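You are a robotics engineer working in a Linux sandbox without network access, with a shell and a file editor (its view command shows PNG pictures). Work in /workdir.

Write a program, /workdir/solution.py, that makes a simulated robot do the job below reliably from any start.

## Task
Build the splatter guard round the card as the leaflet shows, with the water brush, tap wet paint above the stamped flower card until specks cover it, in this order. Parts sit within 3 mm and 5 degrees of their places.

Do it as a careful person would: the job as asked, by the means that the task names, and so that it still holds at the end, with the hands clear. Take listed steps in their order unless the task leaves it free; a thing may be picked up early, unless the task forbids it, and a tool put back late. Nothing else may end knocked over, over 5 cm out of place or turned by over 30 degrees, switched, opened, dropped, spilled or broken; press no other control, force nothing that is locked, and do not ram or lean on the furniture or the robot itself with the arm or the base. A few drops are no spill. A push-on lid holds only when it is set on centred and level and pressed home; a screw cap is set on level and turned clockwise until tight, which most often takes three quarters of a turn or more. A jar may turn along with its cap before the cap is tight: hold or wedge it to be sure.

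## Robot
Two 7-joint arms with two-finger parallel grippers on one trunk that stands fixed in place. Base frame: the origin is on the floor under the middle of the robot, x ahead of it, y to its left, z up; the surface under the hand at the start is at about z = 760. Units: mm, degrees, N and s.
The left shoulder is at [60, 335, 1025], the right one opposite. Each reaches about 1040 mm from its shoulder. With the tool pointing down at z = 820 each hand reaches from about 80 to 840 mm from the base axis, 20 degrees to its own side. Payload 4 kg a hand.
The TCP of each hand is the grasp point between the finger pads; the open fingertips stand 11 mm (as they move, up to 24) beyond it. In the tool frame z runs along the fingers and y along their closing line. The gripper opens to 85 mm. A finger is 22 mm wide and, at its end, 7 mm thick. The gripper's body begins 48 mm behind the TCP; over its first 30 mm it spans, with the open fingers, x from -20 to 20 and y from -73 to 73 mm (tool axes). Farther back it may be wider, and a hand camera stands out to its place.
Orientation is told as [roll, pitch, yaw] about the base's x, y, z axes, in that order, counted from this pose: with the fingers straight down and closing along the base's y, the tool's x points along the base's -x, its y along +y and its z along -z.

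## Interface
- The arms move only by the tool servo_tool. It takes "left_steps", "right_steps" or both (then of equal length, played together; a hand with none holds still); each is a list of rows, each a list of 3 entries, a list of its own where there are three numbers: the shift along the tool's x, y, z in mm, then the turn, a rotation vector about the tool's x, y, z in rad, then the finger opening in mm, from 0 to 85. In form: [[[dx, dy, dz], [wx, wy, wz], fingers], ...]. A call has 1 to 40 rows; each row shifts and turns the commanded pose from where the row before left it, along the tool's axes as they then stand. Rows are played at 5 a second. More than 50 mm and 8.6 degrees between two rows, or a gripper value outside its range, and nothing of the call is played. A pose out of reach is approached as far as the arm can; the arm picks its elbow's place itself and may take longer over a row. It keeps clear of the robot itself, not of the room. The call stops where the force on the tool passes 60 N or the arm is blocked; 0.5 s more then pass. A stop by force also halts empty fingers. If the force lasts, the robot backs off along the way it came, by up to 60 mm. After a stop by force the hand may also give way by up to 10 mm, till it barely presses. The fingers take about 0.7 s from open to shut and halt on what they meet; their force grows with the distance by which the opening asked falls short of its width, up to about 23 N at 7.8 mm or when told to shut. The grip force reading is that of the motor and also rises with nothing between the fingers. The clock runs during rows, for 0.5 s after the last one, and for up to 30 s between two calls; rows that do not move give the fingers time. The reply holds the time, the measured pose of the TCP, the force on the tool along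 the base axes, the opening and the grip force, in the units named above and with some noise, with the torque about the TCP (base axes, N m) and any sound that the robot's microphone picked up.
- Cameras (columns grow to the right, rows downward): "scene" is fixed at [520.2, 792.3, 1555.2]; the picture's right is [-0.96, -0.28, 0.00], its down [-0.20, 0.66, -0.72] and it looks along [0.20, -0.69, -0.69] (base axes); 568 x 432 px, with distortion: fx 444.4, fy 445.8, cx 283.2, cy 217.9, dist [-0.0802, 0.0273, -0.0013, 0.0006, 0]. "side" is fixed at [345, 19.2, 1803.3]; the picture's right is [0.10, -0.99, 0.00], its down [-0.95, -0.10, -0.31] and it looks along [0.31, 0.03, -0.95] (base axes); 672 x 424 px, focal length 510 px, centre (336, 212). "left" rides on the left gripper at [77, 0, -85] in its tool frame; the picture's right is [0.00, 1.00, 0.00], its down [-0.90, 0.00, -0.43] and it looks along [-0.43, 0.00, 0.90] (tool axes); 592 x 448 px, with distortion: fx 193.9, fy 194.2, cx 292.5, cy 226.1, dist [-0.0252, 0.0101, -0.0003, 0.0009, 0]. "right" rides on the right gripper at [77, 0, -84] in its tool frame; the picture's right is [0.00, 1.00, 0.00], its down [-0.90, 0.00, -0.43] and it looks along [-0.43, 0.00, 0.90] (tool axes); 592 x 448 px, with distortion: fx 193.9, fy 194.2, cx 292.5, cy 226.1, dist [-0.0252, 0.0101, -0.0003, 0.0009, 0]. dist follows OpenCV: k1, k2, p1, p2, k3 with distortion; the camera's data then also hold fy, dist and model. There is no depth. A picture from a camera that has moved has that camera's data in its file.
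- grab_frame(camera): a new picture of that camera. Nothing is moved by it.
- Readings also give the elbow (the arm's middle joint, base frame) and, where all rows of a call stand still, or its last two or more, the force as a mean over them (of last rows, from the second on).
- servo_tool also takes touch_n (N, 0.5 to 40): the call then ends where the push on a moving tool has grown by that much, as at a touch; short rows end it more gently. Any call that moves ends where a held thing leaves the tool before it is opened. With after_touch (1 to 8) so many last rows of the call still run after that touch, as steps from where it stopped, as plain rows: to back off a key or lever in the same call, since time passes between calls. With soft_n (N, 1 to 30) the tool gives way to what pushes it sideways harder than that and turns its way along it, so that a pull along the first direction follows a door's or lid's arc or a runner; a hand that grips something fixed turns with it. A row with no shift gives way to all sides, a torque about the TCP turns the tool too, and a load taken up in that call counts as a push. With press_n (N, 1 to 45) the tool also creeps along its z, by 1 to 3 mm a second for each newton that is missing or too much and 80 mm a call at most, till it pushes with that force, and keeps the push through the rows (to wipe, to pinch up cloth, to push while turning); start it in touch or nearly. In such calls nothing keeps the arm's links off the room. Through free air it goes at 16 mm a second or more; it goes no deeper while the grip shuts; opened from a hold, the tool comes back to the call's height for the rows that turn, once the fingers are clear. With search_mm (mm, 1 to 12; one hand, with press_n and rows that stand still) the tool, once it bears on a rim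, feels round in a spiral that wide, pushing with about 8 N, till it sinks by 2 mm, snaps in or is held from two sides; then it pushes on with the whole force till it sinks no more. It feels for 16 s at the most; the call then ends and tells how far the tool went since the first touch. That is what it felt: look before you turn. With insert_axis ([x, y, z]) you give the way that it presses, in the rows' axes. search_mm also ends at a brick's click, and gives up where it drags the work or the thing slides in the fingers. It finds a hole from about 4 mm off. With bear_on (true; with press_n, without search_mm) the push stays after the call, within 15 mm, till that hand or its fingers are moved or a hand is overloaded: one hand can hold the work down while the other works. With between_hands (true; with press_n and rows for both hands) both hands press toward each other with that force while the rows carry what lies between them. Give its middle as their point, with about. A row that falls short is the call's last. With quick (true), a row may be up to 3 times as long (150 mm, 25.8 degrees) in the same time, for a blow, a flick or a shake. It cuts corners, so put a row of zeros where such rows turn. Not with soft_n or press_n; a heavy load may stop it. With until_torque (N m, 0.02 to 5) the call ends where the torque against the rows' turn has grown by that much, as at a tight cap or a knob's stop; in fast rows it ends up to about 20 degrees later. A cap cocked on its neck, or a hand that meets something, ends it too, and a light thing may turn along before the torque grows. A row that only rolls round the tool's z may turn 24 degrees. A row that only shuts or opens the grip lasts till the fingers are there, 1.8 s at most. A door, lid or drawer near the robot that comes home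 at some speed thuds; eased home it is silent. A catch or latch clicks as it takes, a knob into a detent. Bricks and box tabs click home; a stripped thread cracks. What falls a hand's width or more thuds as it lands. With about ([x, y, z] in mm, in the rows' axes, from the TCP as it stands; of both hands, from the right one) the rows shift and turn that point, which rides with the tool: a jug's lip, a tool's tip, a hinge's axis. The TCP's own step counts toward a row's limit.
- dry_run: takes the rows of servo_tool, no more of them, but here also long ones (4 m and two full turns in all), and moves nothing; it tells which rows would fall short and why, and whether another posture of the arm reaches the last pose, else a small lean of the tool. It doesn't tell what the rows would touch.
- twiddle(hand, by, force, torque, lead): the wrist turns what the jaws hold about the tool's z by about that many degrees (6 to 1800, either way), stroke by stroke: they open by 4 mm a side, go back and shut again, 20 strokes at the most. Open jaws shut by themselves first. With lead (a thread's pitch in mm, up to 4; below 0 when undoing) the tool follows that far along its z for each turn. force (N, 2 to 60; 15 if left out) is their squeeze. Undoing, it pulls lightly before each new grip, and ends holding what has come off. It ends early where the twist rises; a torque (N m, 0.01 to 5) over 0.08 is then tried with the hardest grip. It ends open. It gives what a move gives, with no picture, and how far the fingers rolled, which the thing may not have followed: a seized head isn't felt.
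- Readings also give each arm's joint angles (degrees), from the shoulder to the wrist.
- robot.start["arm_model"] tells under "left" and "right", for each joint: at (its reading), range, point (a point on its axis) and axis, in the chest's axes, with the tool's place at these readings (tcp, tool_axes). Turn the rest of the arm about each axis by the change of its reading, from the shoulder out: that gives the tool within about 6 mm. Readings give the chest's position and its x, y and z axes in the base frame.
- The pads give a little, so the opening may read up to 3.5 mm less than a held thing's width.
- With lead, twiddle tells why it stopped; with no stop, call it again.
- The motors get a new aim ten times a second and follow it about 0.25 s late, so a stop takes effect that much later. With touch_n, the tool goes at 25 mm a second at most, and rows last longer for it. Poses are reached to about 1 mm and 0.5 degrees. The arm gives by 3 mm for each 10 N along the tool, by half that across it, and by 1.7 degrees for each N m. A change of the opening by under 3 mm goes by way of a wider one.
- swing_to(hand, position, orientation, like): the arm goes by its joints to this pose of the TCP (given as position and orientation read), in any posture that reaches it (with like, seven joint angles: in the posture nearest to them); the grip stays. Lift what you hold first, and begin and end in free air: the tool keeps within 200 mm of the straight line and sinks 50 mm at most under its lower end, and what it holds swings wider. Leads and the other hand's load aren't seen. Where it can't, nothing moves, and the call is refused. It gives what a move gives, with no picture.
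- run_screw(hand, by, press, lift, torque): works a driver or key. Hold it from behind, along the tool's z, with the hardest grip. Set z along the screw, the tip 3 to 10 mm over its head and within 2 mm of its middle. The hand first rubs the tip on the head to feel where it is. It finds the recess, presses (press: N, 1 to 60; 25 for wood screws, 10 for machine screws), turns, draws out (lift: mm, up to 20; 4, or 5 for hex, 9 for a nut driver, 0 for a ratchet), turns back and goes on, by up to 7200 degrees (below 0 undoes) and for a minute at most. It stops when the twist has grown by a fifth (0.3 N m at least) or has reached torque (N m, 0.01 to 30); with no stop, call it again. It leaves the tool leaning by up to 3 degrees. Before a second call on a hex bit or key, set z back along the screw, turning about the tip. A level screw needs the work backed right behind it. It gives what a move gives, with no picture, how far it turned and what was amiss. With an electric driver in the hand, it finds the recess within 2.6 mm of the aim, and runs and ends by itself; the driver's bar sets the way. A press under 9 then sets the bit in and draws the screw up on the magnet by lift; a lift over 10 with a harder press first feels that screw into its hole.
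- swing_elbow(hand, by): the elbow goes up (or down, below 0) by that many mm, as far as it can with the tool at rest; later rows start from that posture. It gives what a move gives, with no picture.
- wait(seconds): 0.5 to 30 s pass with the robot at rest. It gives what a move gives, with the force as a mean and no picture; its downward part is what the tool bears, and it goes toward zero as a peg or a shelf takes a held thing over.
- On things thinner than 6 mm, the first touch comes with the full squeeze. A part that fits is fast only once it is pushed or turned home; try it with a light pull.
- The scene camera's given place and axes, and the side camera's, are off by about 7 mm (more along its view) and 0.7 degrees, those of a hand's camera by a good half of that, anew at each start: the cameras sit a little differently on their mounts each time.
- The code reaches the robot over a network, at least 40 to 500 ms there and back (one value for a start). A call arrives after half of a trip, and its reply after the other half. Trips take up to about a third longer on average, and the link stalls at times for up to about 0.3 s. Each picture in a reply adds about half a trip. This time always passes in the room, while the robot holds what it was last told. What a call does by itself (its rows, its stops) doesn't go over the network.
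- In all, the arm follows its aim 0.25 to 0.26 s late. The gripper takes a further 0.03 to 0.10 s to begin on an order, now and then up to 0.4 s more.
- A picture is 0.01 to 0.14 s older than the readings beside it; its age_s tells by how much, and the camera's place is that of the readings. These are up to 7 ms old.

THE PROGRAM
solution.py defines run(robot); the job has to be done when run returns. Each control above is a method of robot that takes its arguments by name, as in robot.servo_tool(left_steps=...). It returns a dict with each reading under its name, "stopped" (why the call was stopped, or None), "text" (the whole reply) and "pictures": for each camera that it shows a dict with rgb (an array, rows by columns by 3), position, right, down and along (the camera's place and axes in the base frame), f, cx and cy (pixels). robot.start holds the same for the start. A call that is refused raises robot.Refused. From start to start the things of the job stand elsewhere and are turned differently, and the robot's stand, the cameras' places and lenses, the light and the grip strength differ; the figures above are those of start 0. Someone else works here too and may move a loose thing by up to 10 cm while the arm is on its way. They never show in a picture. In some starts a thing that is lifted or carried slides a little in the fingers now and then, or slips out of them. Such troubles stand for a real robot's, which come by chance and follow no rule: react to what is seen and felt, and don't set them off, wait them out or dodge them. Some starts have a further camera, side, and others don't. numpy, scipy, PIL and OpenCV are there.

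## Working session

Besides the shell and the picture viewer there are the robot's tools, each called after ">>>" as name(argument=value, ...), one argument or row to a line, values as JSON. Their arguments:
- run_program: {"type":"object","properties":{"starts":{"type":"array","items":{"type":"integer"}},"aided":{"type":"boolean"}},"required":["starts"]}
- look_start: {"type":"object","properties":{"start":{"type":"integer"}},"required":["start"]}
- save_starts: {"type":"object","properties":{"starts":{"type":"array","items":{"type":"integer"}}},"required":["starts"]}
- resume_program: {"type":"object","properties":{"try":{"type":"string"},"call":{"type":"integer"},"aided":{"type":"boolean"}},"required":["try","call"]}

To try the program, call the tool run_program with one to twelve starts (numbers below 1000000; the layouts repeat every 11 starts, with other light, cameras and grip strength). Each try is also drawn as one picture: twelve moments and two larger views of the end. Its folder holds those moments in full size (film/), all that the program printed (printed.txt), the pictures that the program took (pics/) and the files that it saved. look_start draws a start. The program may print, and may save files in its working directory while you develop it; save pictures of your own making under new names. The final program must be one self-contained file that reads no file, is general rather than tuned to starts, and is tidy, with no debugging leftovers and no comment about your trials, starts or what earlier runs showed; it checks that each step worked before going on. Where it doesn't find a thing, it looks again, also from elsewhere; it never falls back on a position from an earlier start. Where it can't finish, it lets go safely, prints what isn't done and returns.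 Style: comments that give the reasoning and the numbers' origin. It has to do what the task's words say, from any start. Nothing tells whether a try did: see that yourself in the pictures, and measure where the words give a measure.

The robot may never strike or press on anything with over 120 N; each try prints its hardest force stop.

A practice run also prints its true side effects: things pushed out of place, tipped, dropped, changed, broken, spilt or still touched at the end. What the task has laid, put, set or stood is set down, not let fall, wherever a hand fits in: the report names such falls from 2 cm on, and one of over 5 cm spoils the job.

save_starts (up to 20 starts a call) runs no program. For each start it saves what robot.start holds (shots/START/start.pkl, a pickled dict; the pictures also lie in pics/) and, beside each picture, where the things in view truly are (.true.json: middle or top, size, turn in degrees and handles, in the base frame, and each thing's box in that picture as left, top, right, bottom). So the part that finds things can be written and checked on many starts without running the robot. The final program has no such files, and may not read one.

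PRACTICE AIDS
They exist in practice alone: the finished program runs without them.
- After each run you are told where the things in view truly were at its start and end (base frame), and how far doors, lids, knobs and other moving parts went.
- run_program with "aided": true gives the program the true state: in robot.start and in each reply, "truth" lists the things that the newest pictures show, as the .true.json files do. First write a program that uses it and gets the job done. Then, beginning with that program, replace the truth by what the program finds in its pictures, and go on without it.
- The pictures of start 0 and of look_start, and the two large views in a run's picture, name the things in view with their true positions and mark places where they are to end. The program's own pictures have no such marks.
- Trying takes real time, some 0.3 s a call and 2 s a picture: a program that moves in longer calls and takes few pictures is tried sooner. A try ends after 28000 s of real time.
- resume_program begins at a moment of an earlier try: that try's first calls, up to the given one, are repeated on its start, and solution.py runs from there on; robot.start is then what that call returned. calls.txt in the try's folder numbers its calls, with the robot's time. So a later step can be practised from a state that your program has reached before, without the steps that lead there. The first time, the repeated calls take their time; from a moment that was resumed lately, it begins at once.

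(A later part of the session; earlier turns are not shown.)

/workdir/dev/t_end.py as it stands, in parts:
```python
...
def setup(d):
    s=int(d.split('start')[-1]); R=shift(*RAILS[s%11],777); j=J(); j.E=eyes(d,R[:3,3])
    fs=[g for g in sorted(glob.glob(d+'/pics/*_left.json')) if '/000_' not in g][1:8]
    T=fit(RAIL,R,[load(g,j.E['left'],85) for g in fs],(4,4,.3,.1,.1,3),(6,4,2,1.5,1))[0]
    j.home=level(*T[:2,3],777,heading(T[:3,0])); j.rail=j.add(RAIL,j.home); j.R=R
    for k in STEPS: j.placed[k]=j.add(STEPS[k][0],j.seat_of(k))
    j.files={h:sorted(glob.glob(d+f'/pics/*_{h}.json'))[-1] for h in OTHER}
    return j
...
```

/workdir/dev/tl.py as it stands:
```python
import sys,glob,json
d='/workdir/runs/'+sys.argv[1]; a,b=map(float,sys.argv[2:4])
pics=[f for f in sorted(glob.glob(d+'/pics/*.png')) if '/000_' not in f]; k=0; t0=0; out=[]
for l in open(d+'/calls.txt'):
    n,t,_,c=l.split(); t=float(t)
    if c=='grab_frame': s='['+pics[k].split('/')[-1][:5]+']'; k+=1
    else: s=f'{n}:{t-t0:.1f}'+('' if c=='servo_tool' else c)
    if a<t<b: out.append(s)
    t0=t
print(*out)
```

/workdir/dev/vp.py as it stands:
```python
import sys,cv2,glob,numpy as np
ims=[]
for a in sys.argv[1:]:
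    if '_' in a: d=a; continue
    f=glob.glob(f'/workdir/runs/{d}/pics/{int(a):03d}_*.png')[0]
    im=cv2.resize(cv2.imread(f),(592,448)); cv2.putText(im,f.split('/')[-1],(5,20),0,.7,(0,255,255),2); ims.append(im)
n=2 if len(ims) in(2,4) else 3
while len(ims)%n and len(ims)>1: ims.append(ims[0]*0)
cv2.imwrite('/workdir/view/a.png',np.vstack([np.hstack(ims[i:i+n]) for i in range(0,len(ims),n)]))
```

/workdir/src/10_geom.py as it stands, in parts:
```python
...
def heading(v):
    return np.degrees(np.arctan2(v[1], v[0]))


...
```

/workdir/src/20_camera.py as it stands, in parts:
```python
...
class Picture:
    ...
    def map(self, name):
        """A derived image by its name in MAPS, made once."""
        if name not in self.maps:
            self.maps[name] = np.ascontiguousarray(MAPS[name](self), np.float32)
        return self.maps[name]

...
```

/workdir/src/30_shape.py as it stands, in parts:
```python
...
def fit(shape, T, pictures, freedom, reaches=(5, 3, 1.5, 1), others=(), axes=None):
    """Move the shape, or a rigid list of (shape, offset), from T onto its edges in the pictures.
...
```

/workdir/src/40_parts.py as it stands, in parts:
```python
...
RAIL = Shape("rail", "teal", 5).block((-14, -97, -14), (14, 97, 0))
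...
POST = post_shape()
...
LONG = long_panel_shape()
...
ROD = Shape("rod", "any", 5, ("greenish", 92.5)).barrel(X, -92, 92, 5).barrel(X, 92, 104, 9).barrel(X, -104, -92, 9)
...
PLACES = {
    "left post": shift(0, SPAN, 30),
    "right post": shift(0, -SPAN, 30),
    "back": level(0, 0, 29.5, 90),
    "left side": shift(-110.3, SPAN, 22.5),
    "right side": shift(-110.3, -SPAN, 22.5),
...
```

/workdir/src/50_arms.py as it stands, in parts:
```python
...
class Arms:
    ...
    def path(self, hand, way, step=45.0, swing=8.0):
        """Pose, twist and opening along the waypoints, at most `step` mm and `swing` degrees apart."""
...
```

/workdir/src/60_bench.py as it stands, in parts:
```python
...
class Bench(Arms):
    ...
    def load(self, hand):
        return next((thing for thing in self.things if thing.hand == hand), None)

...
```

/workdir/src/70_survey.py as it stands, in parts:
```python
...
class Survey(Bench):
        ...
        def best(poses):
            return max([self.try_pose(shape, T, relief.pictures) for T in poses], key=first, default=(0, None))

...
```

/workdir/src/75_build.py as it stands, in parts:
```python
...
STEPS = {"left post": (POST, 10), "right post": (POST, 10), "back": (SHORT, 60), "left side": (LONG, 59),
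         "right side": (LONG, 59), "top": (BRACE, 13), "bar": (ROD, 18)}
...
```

```bash
cd /workdir && python3 dev/tl.py 101_start298 520 760; echo; python3 dev/tl.py 101_start300 440 640; echo; python3 dev/tl.py 101_start303 420 640; echo;  python3 dev/tl.py 101_start306 70 480
```

```text
228:5.2 [266_l] [267_r] 231:3.9 232:5.8 [270_r] 234:1.7 235:3.1 236:1.6 237:1.5 238:1.5 239:1.5 240:1.3 241:1.7 242:2.1 243:1.4 244:4.0 245:5.2swing_to 246:4.0 [285_l] 248:4.2 [287_l] 250:4.1 [290_l] 252:4.1 [292_l] 254:7.5 255:4.9 [295_l] [296_r] 258:3.7 259:5.2 [299_r] 261:1.7 262:2.9 263:1.3 264:1.9 265:2.1 266:4.8 267:3.9 [308_l] [309_r] 270:2.0 271:2.9 272:1.3 273:2.0 274:1.9 275:1.5 276:1.9 277:3.7 278:6.5 279:2.2swing_elbow 280:1.9 281:1.5 282:1.5 283:1.7 284:1.8 285:1.7 [327_r] 287:1.7 288:2.3 289:1.1 290:2.1 291:1.5 292:2.1 293:2.7 294:2.9 [337_l] 296:6.1 297:3.1 298:3.0 299:1.9 300:1.5 [343_r] 302:4.0 303:2.5 304:1.5 305:1.5 306:1.7 307:1.9 308:1.5 [351_r] 310:1.7 311:1.3 312:1.7 313:1.5 314:2.0 315:2.3 316:3.0 317:3.9 [361_r] [362_l] 320:6.1 321:4.9 322:3.3 323:1.9 324:1.5 [368_r] 326:2.8 327:1.5 328:1.5 329:1.5 330:1.5 331:1.6 332:2.1 333:1.6 [378_r] 335:1.7 336:1.2 337:2.0 338:1.5

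236:1.6 237:1.7 238:4.3 239:0.9 240:3.0 241:3.5 [277_l] 243:3.6 [279_l] 245:3.6 [281_l] 247:3.6 [283_l] 249:7.2 [286_l] 251:3.6 [288_l] 253:3.6 [290_l] 255:3.6 [292_l] 257:8.3 258:2.1swing_to 259:5.2 [297_r] 261:3.6 [299_r] 263:3.6 [301_r] 265:3.6 [303_r] 267:7.1 268:2.8 [306_l] [307_r] 271:4.0 272:3.8 [311_r] 274:1.2 275:2.6 276:0.9 277:1.6 278:1.7 279:2.0 280:4.4 [319_l] [320_r] 283:1.5 284:2.5 285:1.2 286:1.1 287:1.0 288:1.5 289:1.2 290:1.5 291:3.6 292:6.3 293:1.3 294:1.2 295:1.2 296:1.1 297:1.2 298:1.4 299:1.5 300:1.2 [340_r] 302:1.2 303:2.0 304:0.7 305:1.4 306:2.0 307:1.1 308:1.8 309:2.4 310:2.6 [351_l] 312:5.6 313:2.8 314:2.6 315:1.5 316:1.2 [357_r] 318:3.6 319:2.2 320:1.1 321:1.2 322:1.1 323:1.4 324:1.7 325:1.2 [366_r] 327:1.4 328:1.0 329:2.0 330:1.1 331:1.8 332:2.7 333:2.5 334:3.6 [376_r] [377_l] 337:5.6

217:1.0 218:2.3 219:3.6 220:4.6swing_to 221:3.6 [257_l] 223:3.6 [259_l] 225:3.6 [261_l] 227:3.6 [263_l] 229:7.2 230:4.4 [267_l] [268_r] 233:3.8 234:4.8 [271_r] 236:1.3 237:2.6 238:1.1 239:1.2 240:1.0 241:1.7 242:1.8 243:3.4 244:4.2 [282_l] [283_r] 247:1.6 248:2.6 249:1.0 250:1.7 251:1.6 252:1.1 253:1.6 254:3.7 255:6.0 256:1.5 257:1.2 258:1.2 259:1.3 260:1.6 261:1.2 [300_r] 263:1.2 264:1.8 265:0.8 266:1.7 267:1.2 268:1.7 269:2.4 270:2.5 [309_l] 272:5.5 273:2.9 274:2.6 275:1.3 276:1.2 [316_r] 278:2.2 279:1.4 280:1.7 281:1.2 [321_r] 283:1.3 284:0.9 285:1.4 286:1.6 287:1.7 288:1.2 289:1.8 290:2.1 291:3.6 292:2.2 293:1.2 294:1.2 295:1.1 296:1.4 297:2.3 298:1.2 [339_r] 300:1.2 301:1.1 302:1.2 303:1.0 304:1.7 305:2.0 306:1.7 307:2.4 308:2.6 309:3.8 [350_r] [351_l] 312:5.6 313:4.6 314:3.0 315:1.6 316:1.2 [358_r] 318:3.6 319:2.0 320:1.2 321:1.2 322:1.3 323:1.4 324:1.6 325:1.1 [367_r] 327:1.2 328:1.2 329:1.1 330:1.0 331:1.5 332:1.6 333:1.6 334:1.1 335:1.6 336:2.6 337:2.5

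33:3.2swing_to 34:5.2 [042_r] 36:1.1 37:2.6 38:1.2 39:1.1 40:1.3 41:1.4 42:1.7 43:3.2 44:6.2 [055_l] [056_r] 47:1.6 48:2.6 49:1.2 50:1.2 51:1.6 52:4.3 53:3.5 [066_l] [067_r] 56:2.7 57:2.4 58:1.4 59:1.4 60:1.3 61:1.2 62:1.2 63:2.6 [078_l] [079_r] 66:5.1 67:0.8swing_to 68:5.1 69:4.1 70:9.3swing_to 71:4.2 [089_l] 73:1.1 74:2.6 75:1.2 76:1.8 77:5.0 78:3.6 [098_l] [099_r] 81:2.1 82:2.2 83:1.2 84:1.2 85:1.2 86:1.2 87:1.2 88:2.6 [109_l] [110_r] 91:5.6 92:4.6 [114_r] 94:1.2 95:2.6 96:1.2 97:1.2 98:1.4 99:1.8 100:3.5 101:5.8 [125_l] [126_r] 104:1.5 105:2.6 106:1.2 107:1.2 108:1.7 109:1.2 110:1.6 111:5.8 112:2.1swing_elbow 113:4.0 [139_l] [140_r] 116:1.7 117:4.8 118:1.0 119:2.4 120:2.4 121:2.1 122:2.2 123:1.6 124:1.4 [151_l] [152_r] 127:4.7 128:0.9swing_to 129:5.3 130:5.1 [158_l] 132:1.3 133:2.6 134:1.2 135:1.8 136:2.9 137:3.6 [166_l] [167_r] 140:2.5 141:2.4 142:4.8 [172_l] [173_r] 145:2.3 146:1.1 147:2.7 [177_l] [178_r] 150:5.4 151:3.2 [182_l] 153:1.3 154:2.8 155:1.5 156:1.8 157:2.2 158:3.6 [190_l] [191_r] 161:2.7 162:2.4 163:4.8 164:1.6 [196_l] [197_r] 167:2.2 168:1.2 169:1.2 170:1.2 171:1.2 172:1.2 173:1.2 174:1.2 175:2.6 [208_l] [209_r] 178:4.3 179:1.9swing_to 180:4.9 [214_r] 182:1.4 183:2.6 184:1.2 185:1.2 186:1.2 187:1.1 188:1.8 189:3.5 190:4.6 [224_l] [225_r] 193:1.6 194:2.8 195:1.2 196:1.2 197:1.6 198:3.5 199:3.1 [234_l] [235_r] 202:2.9 203:2.6 204:1.8 205:1.2 206:2.6 [242_l] [243_r] 209:5.4 210:4.8 [246_l] 212:1.4 213:2.5 214:1.2 215:1.2 216:1.4 217:1.8 218:4.4 219:3.5 [256_l] [257_r] 222:2.6 223:2.6 224:1.2 [261_l] [262_r] 227:1.9 228:2.6 [265_l] [266_r] 231:4.8 232:1.6 [270_l] [271_r] 235:4.0 236:4.9 [274_r] 238:1.3 239:2.8 240:1.0 241:1.6 242:1.8 243:3.9 244:4.2 [283_l] [284_r] 247:1.7
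```

```bash
cd /workdir && cat > dev/t_when.py <<'E'
MAIN=1
exec(open('/workdir/dev/t_end.py').read())
log=lambda *a:None
d='/workdir/runs/'+sys.argv[1]; j=setup(d)
W=lambda T:np.r_[(T-j.R)[:2,3],heading(T[:3,0])]
print('home',W(j.home)); T=j.home
for a in sys.argv[2:]:
    n,k=map(int,a.split(':'))
    fr=[(RAIL,np.eye(4))]+[(STEPS[m][0],PLACES[m]) for m in list(STEPS)[:k] if STEPS[m][0] not in (LONG,ROD)]
    out=[]
    for h,m in (('left',n),('right',n+1)):
        U,s=fit(fr,T,[load(d+f'/pics/{m:03d}_{h}.json',j.E[h],85 if h=='right' else 20)],(2,2,.05,.02,.02,1) if h=='left' else (2,2,1,.05,.05,1),(5,3,1.5,1)); out+=[W(U),round(s,2)]
    print(a,*out)
E
python3 dev/t_when.py 101_start306 66:0 78:1 98:1 109:2 139:2 151:3 166:3 172:3 177:4 190:4 196:4 208:5 234:5 242:6 256:6 270:7
```

```text
home [ 0.25 -0.03 -0.07]
66:0 [ 0.25  0.01 -0.03] 0.46 [ 0.79  0.97 -0.03] 0.73
78:1 [-0.2   0.38  0.35] 0.63 [-0.18  0.76  0.31] 0.84
98:1 [0.11 0.77 0.35] 0.68 [0.48 1.02 0.12] 0.48
109:2 [-1.68  0.46 -0.72] 0.8 [-1.02  1.39 -0.78] 0.32
139:2 [-2.29  0.03 -0.65] 0.65 [-1.65  1.32 -0.64] 0.71
151:3 [-1.8  -0.38 -0.76] 0.73 [-1.78  1.09 -0.79] 0.74
166:3 [-2.08  0.41 -0.9 ] 0.63 [-1.72  1.29 -0.71] 0.75
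172:3 [-2.39  0.25 -0.85] 0.61 [-1.79  1.25 -0.74] 0.69
177:4 [-2.33  0.42 -0.89] 0.69 [-1.83  1.1  -0.78] 0.7
190:4 [-2.13  0.11 -0.9 ] 0.72 [-1.62  1.21 -0.68] 0.55
196:4 [-2.08 -0.05 -0.86] 0.59 [-1.48  1.3  -0.61] 0.59
208:5 [-1.99 -0.25 -0.84] 0.67 [-1.29  1.45 -0.55] 0.6
234:5 [ 0.36 -0.17 -0.56] 0.23 [-1.32  1.26 -0.62] 0.57
242:6 [-1.98 -0.11 -0.7 ] 0.69 [-1.09  1.19 -0.66] 0.67
256:6 [-1.83 -0.5  -0.63] 0.6 [-0.84  1.26 -0.58] 0.65
270:7 [-1.37  0.1  -0.84] 0.64 [-1.02  1.03 -0.62] 0.65
```

```bash
cd /workdir && python3 dev/vp.py 101_start306 89 98 99 66 109 110; for n in 066 078 089 098 109; do python3 -c "
import json;j=json.load(open('runs/101_start306/pics/${n}_left.json'));print(j['position'],j['along'],j['right'])"; done
```

```text
[733.6, 259.5, 958.1] [0.5735, -0.0003, -0.8193] [-0.0017, -1.0, -0.0009]
[692.5, 258.2, 940.0] [0.5698, 0.005, -0.8218] [0.0042, -1.0, -0.0032]
[549.6, -316.9, 963.4] [0.0772, -0.3219, -0.9436] [-0.9733, -0.23, -0.0012]
[767.3, 102.5, 977.4] [0.3307, 0.0005, -0.9437] [0.0046, -1.0, 0.001]
[742.7, 98.8, 981.1] [0.2588, 0.0009, -0.9659] [0.0043, -1.0, 0.0003]
```

View /workdir/view/a.png

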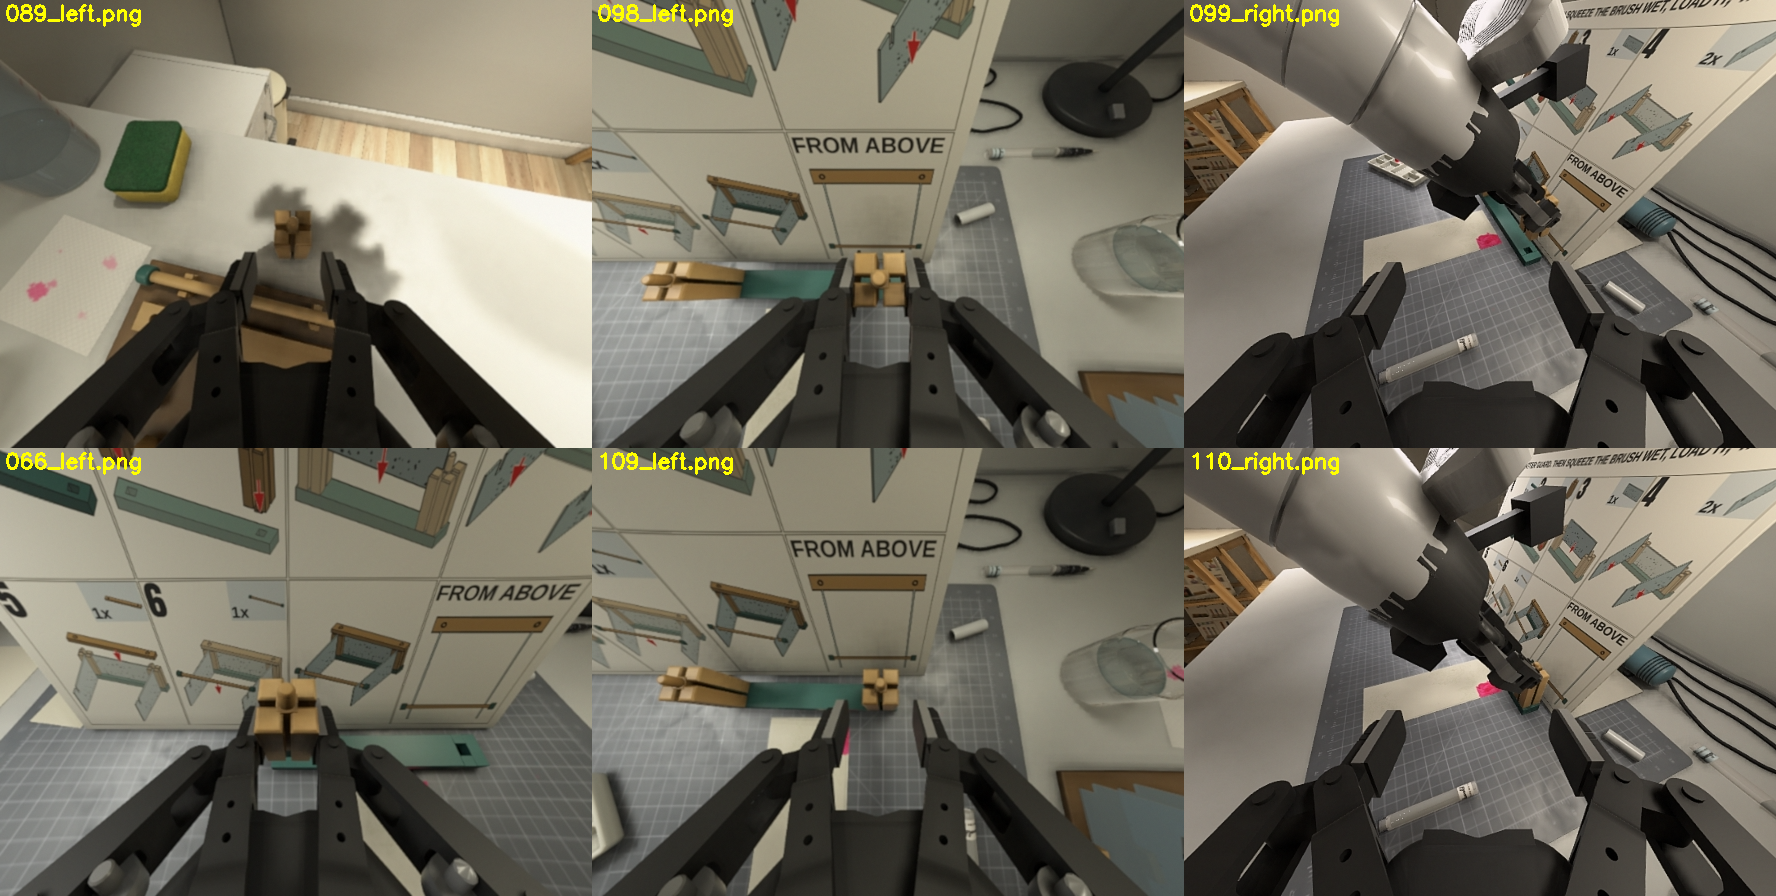

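```bash
cd /workdir && cat > dev/t_when2.py <<'E'
MAIN=1
exec(open('/workdir/dev/t_end.py').read())
log=lambda *a:None
for d in sorted(sum((glob.glob(f'/workdir/runs/{a}*') for a in sys.argv[1:]),[])):
    j=setup(d); T=j.home; out=[]
    for f in sorted(glob.glob(d+'/pics/*_left.json')):
        n=int(os.path.basename(f)[:3]); g=d+f'/pics/{n+1:03d}_right.json'
        if n<40 or not os.path.exists(g): continue
        p=np.array(json.load(open(f))['position'])-j.R[:3,3]; r=np.array(json.load(open(g))['position'])-j.R[:3,3]
        if not(p[0]>-200 and abs(p[1])<160 and r[1]<-150): continue
        P=load(f,j.E['left'],20); best=[]
        for k in (0,1,2):
            fr=[(RAIL,np.eye(4))]+[(POST,PLACES[m]) for m in list(STEPS)[:k]]
            U,s=fit(fr,T,[P],(2,2,.05,.02,.02,1),(5,3,1.5,1)); best.append((s+.08*k,k,U))
        s,k,U=max(best,key=first)
        if s>0.5: out.append('%d:%+.1f,%+.1f'%(k,*[((U-j.home)@PLACES[m])[0,3] for m in ('left post','right post')]))
    print(d[-3:],*out[:8],'...',*out[-2:],flush=True)
E
(OMP_NUM_THREADS=1 python3 dev/t_when2.py 101 090 > /tmp/a.txt &  OMP_NUM_THREADS=1 python3 dev/t_when2.py 091_start29 089 > /tmp/b.txt; wait); cat /tmp/a.txt /tmp/b.txt
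```

```text
271 1:-0.1,+0.0 2:+0.2,-0.7 2:+0.3,+0.1 2:-0.3,-0.3 2:-0.7,-0.6 2:-0.7,-1.0 2:-0.7,-0.9 2:-0.4,-0.6 ... 2:-0.9,-0.9 2:-0.8,-0.7
272 1:-3.2,+0.6 1:+0.1,+0.3 2:+0.5,+0.3 2:+0.1,+0.1 2:+0.5,+1.4 2:-0.0,-0.1 2:+0.6,+0.4 2:-0.1,-0.1 ... 2:-0.1,-0.1 2:-0.1,+0.1
273 1:-0.7,+0.5 1:-0.3,-0.5 2:-0.8,+1.3 2:-0.4,-0.5 2:-1.2,-1.4 2:-1.8,-0.7 2:-0.6,-0.5 2:-0.7,-0.9 ... 2:-1.2,+0.2 2:-1.1,+0.4
274 1:+0.6,+0.2 1:+1.0,+0.3 2:+0.3,-0.3 2:+0.9,-0.1 2:+1.3,+0.2 2:+0.6,-0.2 2:-0.1,-1.0 2:-0.3,-0.7 ... 2:+0.8,-0.0 2:+1.0,-0.3
275 1:+0.3,+0.3 1:-0.8,+0.5 1:+1.3,+0.4 2:+1.3,-2.9 2:+0.9,+0.2 2:+0.1,-0.1 2:-0.2,-0.5 2:+0.2,-0.9 ... 2:-0.0,-0.8 2:-0.0,-0.7
276 1:+0.2,-0.1 1:+0.3,-0.1 2:+0.1,+0.2 2:+0.4,-0.6 2:-0.3,-0.4 2:-0.5,-1.5 2:-0.3,-0.8 2:-0.8,-1.4 ... 2:-1.1,-0.7 2:-0.2,-0.4
277 1:+0.3,+0.1 1:+0.6,-0.0 2:+0.5,+0.0 2:+1.1,-0.1 2:+0.5,+0.4 2:+0.7,+0.1 2:-0.2,+0.2 2:+0.1,-0.3 ... 2:+0.4,+0.5 2:+0.2,-0.5
278 1:-0.1,-0.1 1:-0.4,+0.1 2:-0.4,+0.3 2:-0.2,-0.3 2:-0.3,-0.2 2:+0.6,-0.3 2:-0.5,+0.0 2:-0.0,-0.2 ... 2:+0.1,-0.1 2:+0.3,+0.3
279 1:-3.7,-0.3 1:+0.2,-0.4 2:-0.2,-0.2 2:+0.0,-0.8 2:-0.5,-1.1 2:-1.2,-0.8 2:-0.2,-0.5 2:-0.3,-0.5 ... 2:-0.8,-1.1 2:-0.4,-0.7
280 1:+2.7,+0.5 1:+0.6,+0.6 2:+0.3,-0.1 2:+0.4,+0.1 2:+0.8,+0.8 2:-0.1,+0.1 2:-0.1,-0.1 2:-0.6,-0.2 ... 2:-0.0,-0.7 2:+0.4,-0.1
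281 1:+1.6,+1.1 1:+0.0,+0.6 2:-0.2,+0.7 2:+0.0,+0.9 2:-0.7,+1.2 2:-1.7,+1.4 2:-0.5,+0.3 2:-1.0,+0.2 ... 2:-0.5,+0.2 2:-0.5,+0.3
282 1:+0.2,-0.2 1:+0.1,+0.0 2:+0.8,-3.4 2:+1.0,+0.1 2:+1.2,-0.1 2:+0.7,+0.4 2:-0.3,+0.1 2:-0.6,-0.7 ... 2:+0.3,-0.4 2:+0.0,+0.5
295 1:-1.1,-0.4 1:+1.5,-0.8 1:-1.2,-1.0 2:-0.5,-2.9 2:-0.4,-0.3 2:-1.2,-0.9 2:-1.8,-1.2 2:-0.8,-0.7 ... 2:-0.2,-0.1 2:+0.5,+1.0
296 1:+0.6,+0.5 1:+1.3,+0.6 2:+1.5,+0.5 2:+0.8,+0.2 2:+0.5,+1.0 2:+0.2,+0.1 2:+0.3,-0.1 2:-0.1,-0.2 ... 2:+0.5,+0.7 2:+1.2,-0.1
297 1:+0.5,+0.3 1:-0.0,+0.1 2:+0.1,-0.9 2:-0.0,-0.4 2:+0.1,+0.4 2:-0.5,-0.5 2:-0.9,-0.4 2:-0.8,-0.7 ... 2:-0.3,-0.3 2:-0.0,+0.6
298 1:+1.2,+0.6 1:+0.5,+0.4 2:+0.4,+0.8 2:+0.4,+0.2 2:-0.1,+0.9 2:-0.2,-0.4 2:-0.5,+0.2 2:-0.1,+1.7 ... 2:-0.0,-0.3 2:-0.1,-0.1
299 1:-0.1,-0.0 2:+0.8,+0.6 2:+0.6,+0.5 2:+0.5,+0.9 2:-0.2,+0.8 2:-0.1,+0.3 2:-0.6,+0.1 2:-0.4,+0.2 ... 2:+0.8,+0.8 2:+0.1,+0.9
300 1:-0.0,-0.0 1:-0.1,+0.1 2:+0.0,-1.2 2:-0.3,-0.2 2:-0.8,-0.1 2:-0.7,-0.0 2:-0.4,-0.2 2:-0.9,-0.4 ... 2:-0.5,-1.2 2:-0.7,-0.7
301 1:+0.7,-0.4 1:-0.3,-0.4 2:-0.4,-4.5 2:-0.3,+0.5 2:+0.3,+0.6 2:-1.2,+0.3 2:-0.1,+1.0 2:-0.5,+0.5 ... 2:+0.8,+2.5 2:-0.2,+1.2
302 1:+0.9,-0.1 1:-0.4,+0.0 2:-0.6,-0.5 2:-0.2,-0.1 2:-0.6,+0.2 2:-1.0,-0.3 2:-0.5,-0.6 2:-0.4,-0.4 ... 2:+0.3,-0.2 2:+0.2,+0.0
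303 1:-0.3,-0.1 1:+0.1,+0.0 2:-0.4,+0.8 2:-0.2,-0.1 2:-0.8,-0.3 2:-1.5,-0.2 2:-1.3,-0.6 2:-0.6,-0.4 ... 2:-0.4,-0.2 2:-0.2,+0.0
304 1:-1.0,+0.9 1:+0.4,+0.5 1:+0.4,+0.3 2:+1.2,-1.1 2:+1.0,-3.4 2:+0.7,+1.1 2:+1.1,+0.7 2:+1.2,+0.6 ... 2:+0.6,+0.3 2:+0.3,+0.6
305 1:-1.8,+1.0 1:+0.7,+0.7 1:+0.7,+0.8 2:+0.7,+0.9 2:+0.7,+2.0 2:+0.4,+0.7 2:-0.2,-0.0 2:+0.3,+0.6 ... 2:+0.3,+0.0 1:+0.3,+1.1
306 1:-0.1,+0.1 1:-1.0,+0.1 2:-0.7,-1.2 2:-1.0,-2.8 2:-1.7,-3.4 2:-1.2,-3.1 2:-1.1,-3.4 2:-1.6,-3.7 ... 2:-1.3,-3.4 2:-1.0,-3.2
259 1:+0.7,+0.7 1:+0.0,+0.8 2:-0.4,+0.7 2:-0.2,+0.3 2:-0.1,+0.7 2:-0.1,-0.1 2:-0.7,-0.0 2:-1.2,-0.3 ... 2:-0.3,-0.5 2:-0.3,+0.2
260 1:+0.4,+0.3 1:+0.0,+0.1 2:+0.6,+1.8 2:+0.7,+0.7 2:+0.7,+1.2 2:+0.3,+0.5 2:-0.5,-0.6 2:-0.7,-0.2 ... 2:+0.4,-0.0 2:+0.0,+0.0
261 1:+1.9,+0.2 1:+0.0,-0.1 2:-0.3,-0.2 2:-0.2,-0.4 2:+0.3,+0.4 2:-0.0,-1.0 2:-0.5,-0.7 2:-0.4,-0.2 ... 2:-0.3,-0.6 2:-0.5,-0.3
262 1:-0.3,-0.2 1:+0.2,+0.1 2:+0.6,-0.6 2:+0.6,+1.2 2:+0.0,+1.2 2:-0.3,+1.5 2:-0.4,+1.0 2:-0.2,+0.8 ... 2:+0.4,+1.2 2:+1.1,+2.2
263 1:+1.0,+0.4 1:-1.4,+0.3 1:-2.3,+0.4 1:+0.9,+0.3 1:+1.1,+0.5 2:+1.2,+0.3 2:+1.0,-0.1 2:+1.7,+0.7 ... 2:+1.2,+0.2 2:+1.2,+0.3
264 1:+1.4,+0.2 1:-1.8,+0.0 1:+0.4,+0.4 2:+0.2,-3.5 2:+0.0,+0.1 2:-0.1,+0.2 2:-0.8,-0.3 2:-0.5,-0.4 ... 2:-0.8,-0.9 2:-0.8,-0.6
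265 1:+0.4,-0.3 1:-0.6,-0.1 2:-1.2,-0.1 2:-1.1,+0.2 2:-1.1,-0.4 2:-1.0,+0.4 2:-0.6,-1.3 2:-1.1,-0.9 ... 2:-0.9,-0.5 2:-0.4,-0.2
266 1:+0.9,+0.8 1:+0.7,+0.4 2:+0.8,-0.7 2:+1.0,-0.4 2:+1.0,+0.0 2:+0.6,-0.6 2:+0.0,-0.4 2:+0.0,-0.6 ... 2:-0.0,-0.9 2:-0.0,-1.3
267 1:+0.5,+0.8 1:+0.5,+0.8 2:+1.2,+1.2 2:+0.7,+1.0 2:+0.8,+1.6 2:+0.2,+0.5 2:-0.2,+0.3 2:-0.5,+0.1 ... 2:-0.0,+0.2 2:-0.1,+0.1
268 1:-2.5,-0.1 1:+0.2,-0.3 2:+0.4,+0.0 2:+0.4,-0.4 2:+0.5,-0.4 2:-0.3,-0.3 2:-0.1,-0.7 2:-0.3,-0.7 ... 2:+0.6,-0.2 2:+0.4,-0.2
269 1:+0.8,+0.5 1:+0.3,-0.0 2:+0.9,+0.7 2:+1.0,+0.5 2:+0.8,+0.9 2:-0.0,+0.5 2:-0.1,-0.4 2:-0.2,+0.1 ... 2:+0.2,-0.0 2:+0.7,-0.1
270 1:-0.0,-0.1 1:+0.1,+0.1 2:-0.7,-0.7 2:-0.8,-0.4 2:-0.4,-0.3 2:-0.5,+0.2 2:-0.9,+0.2 2:-0.4,-0.6 ... 2:-0.4,-0.7 2:+0.0,+0.7
290 1:-1.0,-0.0 1:+0.1,-0.2 2:-0.2,-0.1 2:+0.1,+1.4 2:+0.5,+1.5 2:+0.3,+1.8 2:-0.1,+1.8 2:-0.5,+1.4 ... 2:+0.2,+2.0 2:+0.1,+2.2
291 1:+0.5,-0.2 1:+0.1,+0.1 2:+0.6,+0.3 2:-0.1,-0.4 2:+0.7,+0.2 2:-0.4,-0.2 2:-0.2,-0.2 2:-0.6,-0.6 ... 2:+2.9,+0.2 2:+2.2,+1.3
292 1:+0.4,+0.5 1:+0.8,+0.6 2:+1.2,-1.7 2:+1.3,+0.4 2:+1.2,+1.7 2:+0.8,+1.6 2:+0.4,+0.9 2:+0.3,+0.9 ... 2:+2.1,+1.3 2:+2.0,+1.2
293 1:-0.2,+0.0 1:-0.7,-0.0 2:-0.7,-0.2 2:-0.7,-0.5 2:-0.2,-0.7 2:-1.4,-0.6 2:-0.8,-0.7 2:-1.0,-0.8 ... 2:-0.2,+0.1 2:+0.3,+1.1
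294 1:-0.2,-0.1 1:-0.0,-0.2 2:+0.0,-0.3 2:-0.0,-0.8 2:+0.1,-0.1 2:+0.3,+0.1 2:+0.2,-1.0 2:-0.5,-1.1 ... 2:-0.6,-1.2 2:-0.0,-0.9
```

```bash
cd /workdir && cmp solution.py old/final_101.py && echo same && wc -l solution.py && python3 dev/lint.py; grep -n -i -E "open\(|\.pkl|truth|imwrite|\.save\(|start [0-9]|run [0-9]|trial|debug" solution.py | head -20
```

```text
same
2339 solution.py
unused globals []
unused attrs []
unknown self attrs {'HEADINGS'}
```

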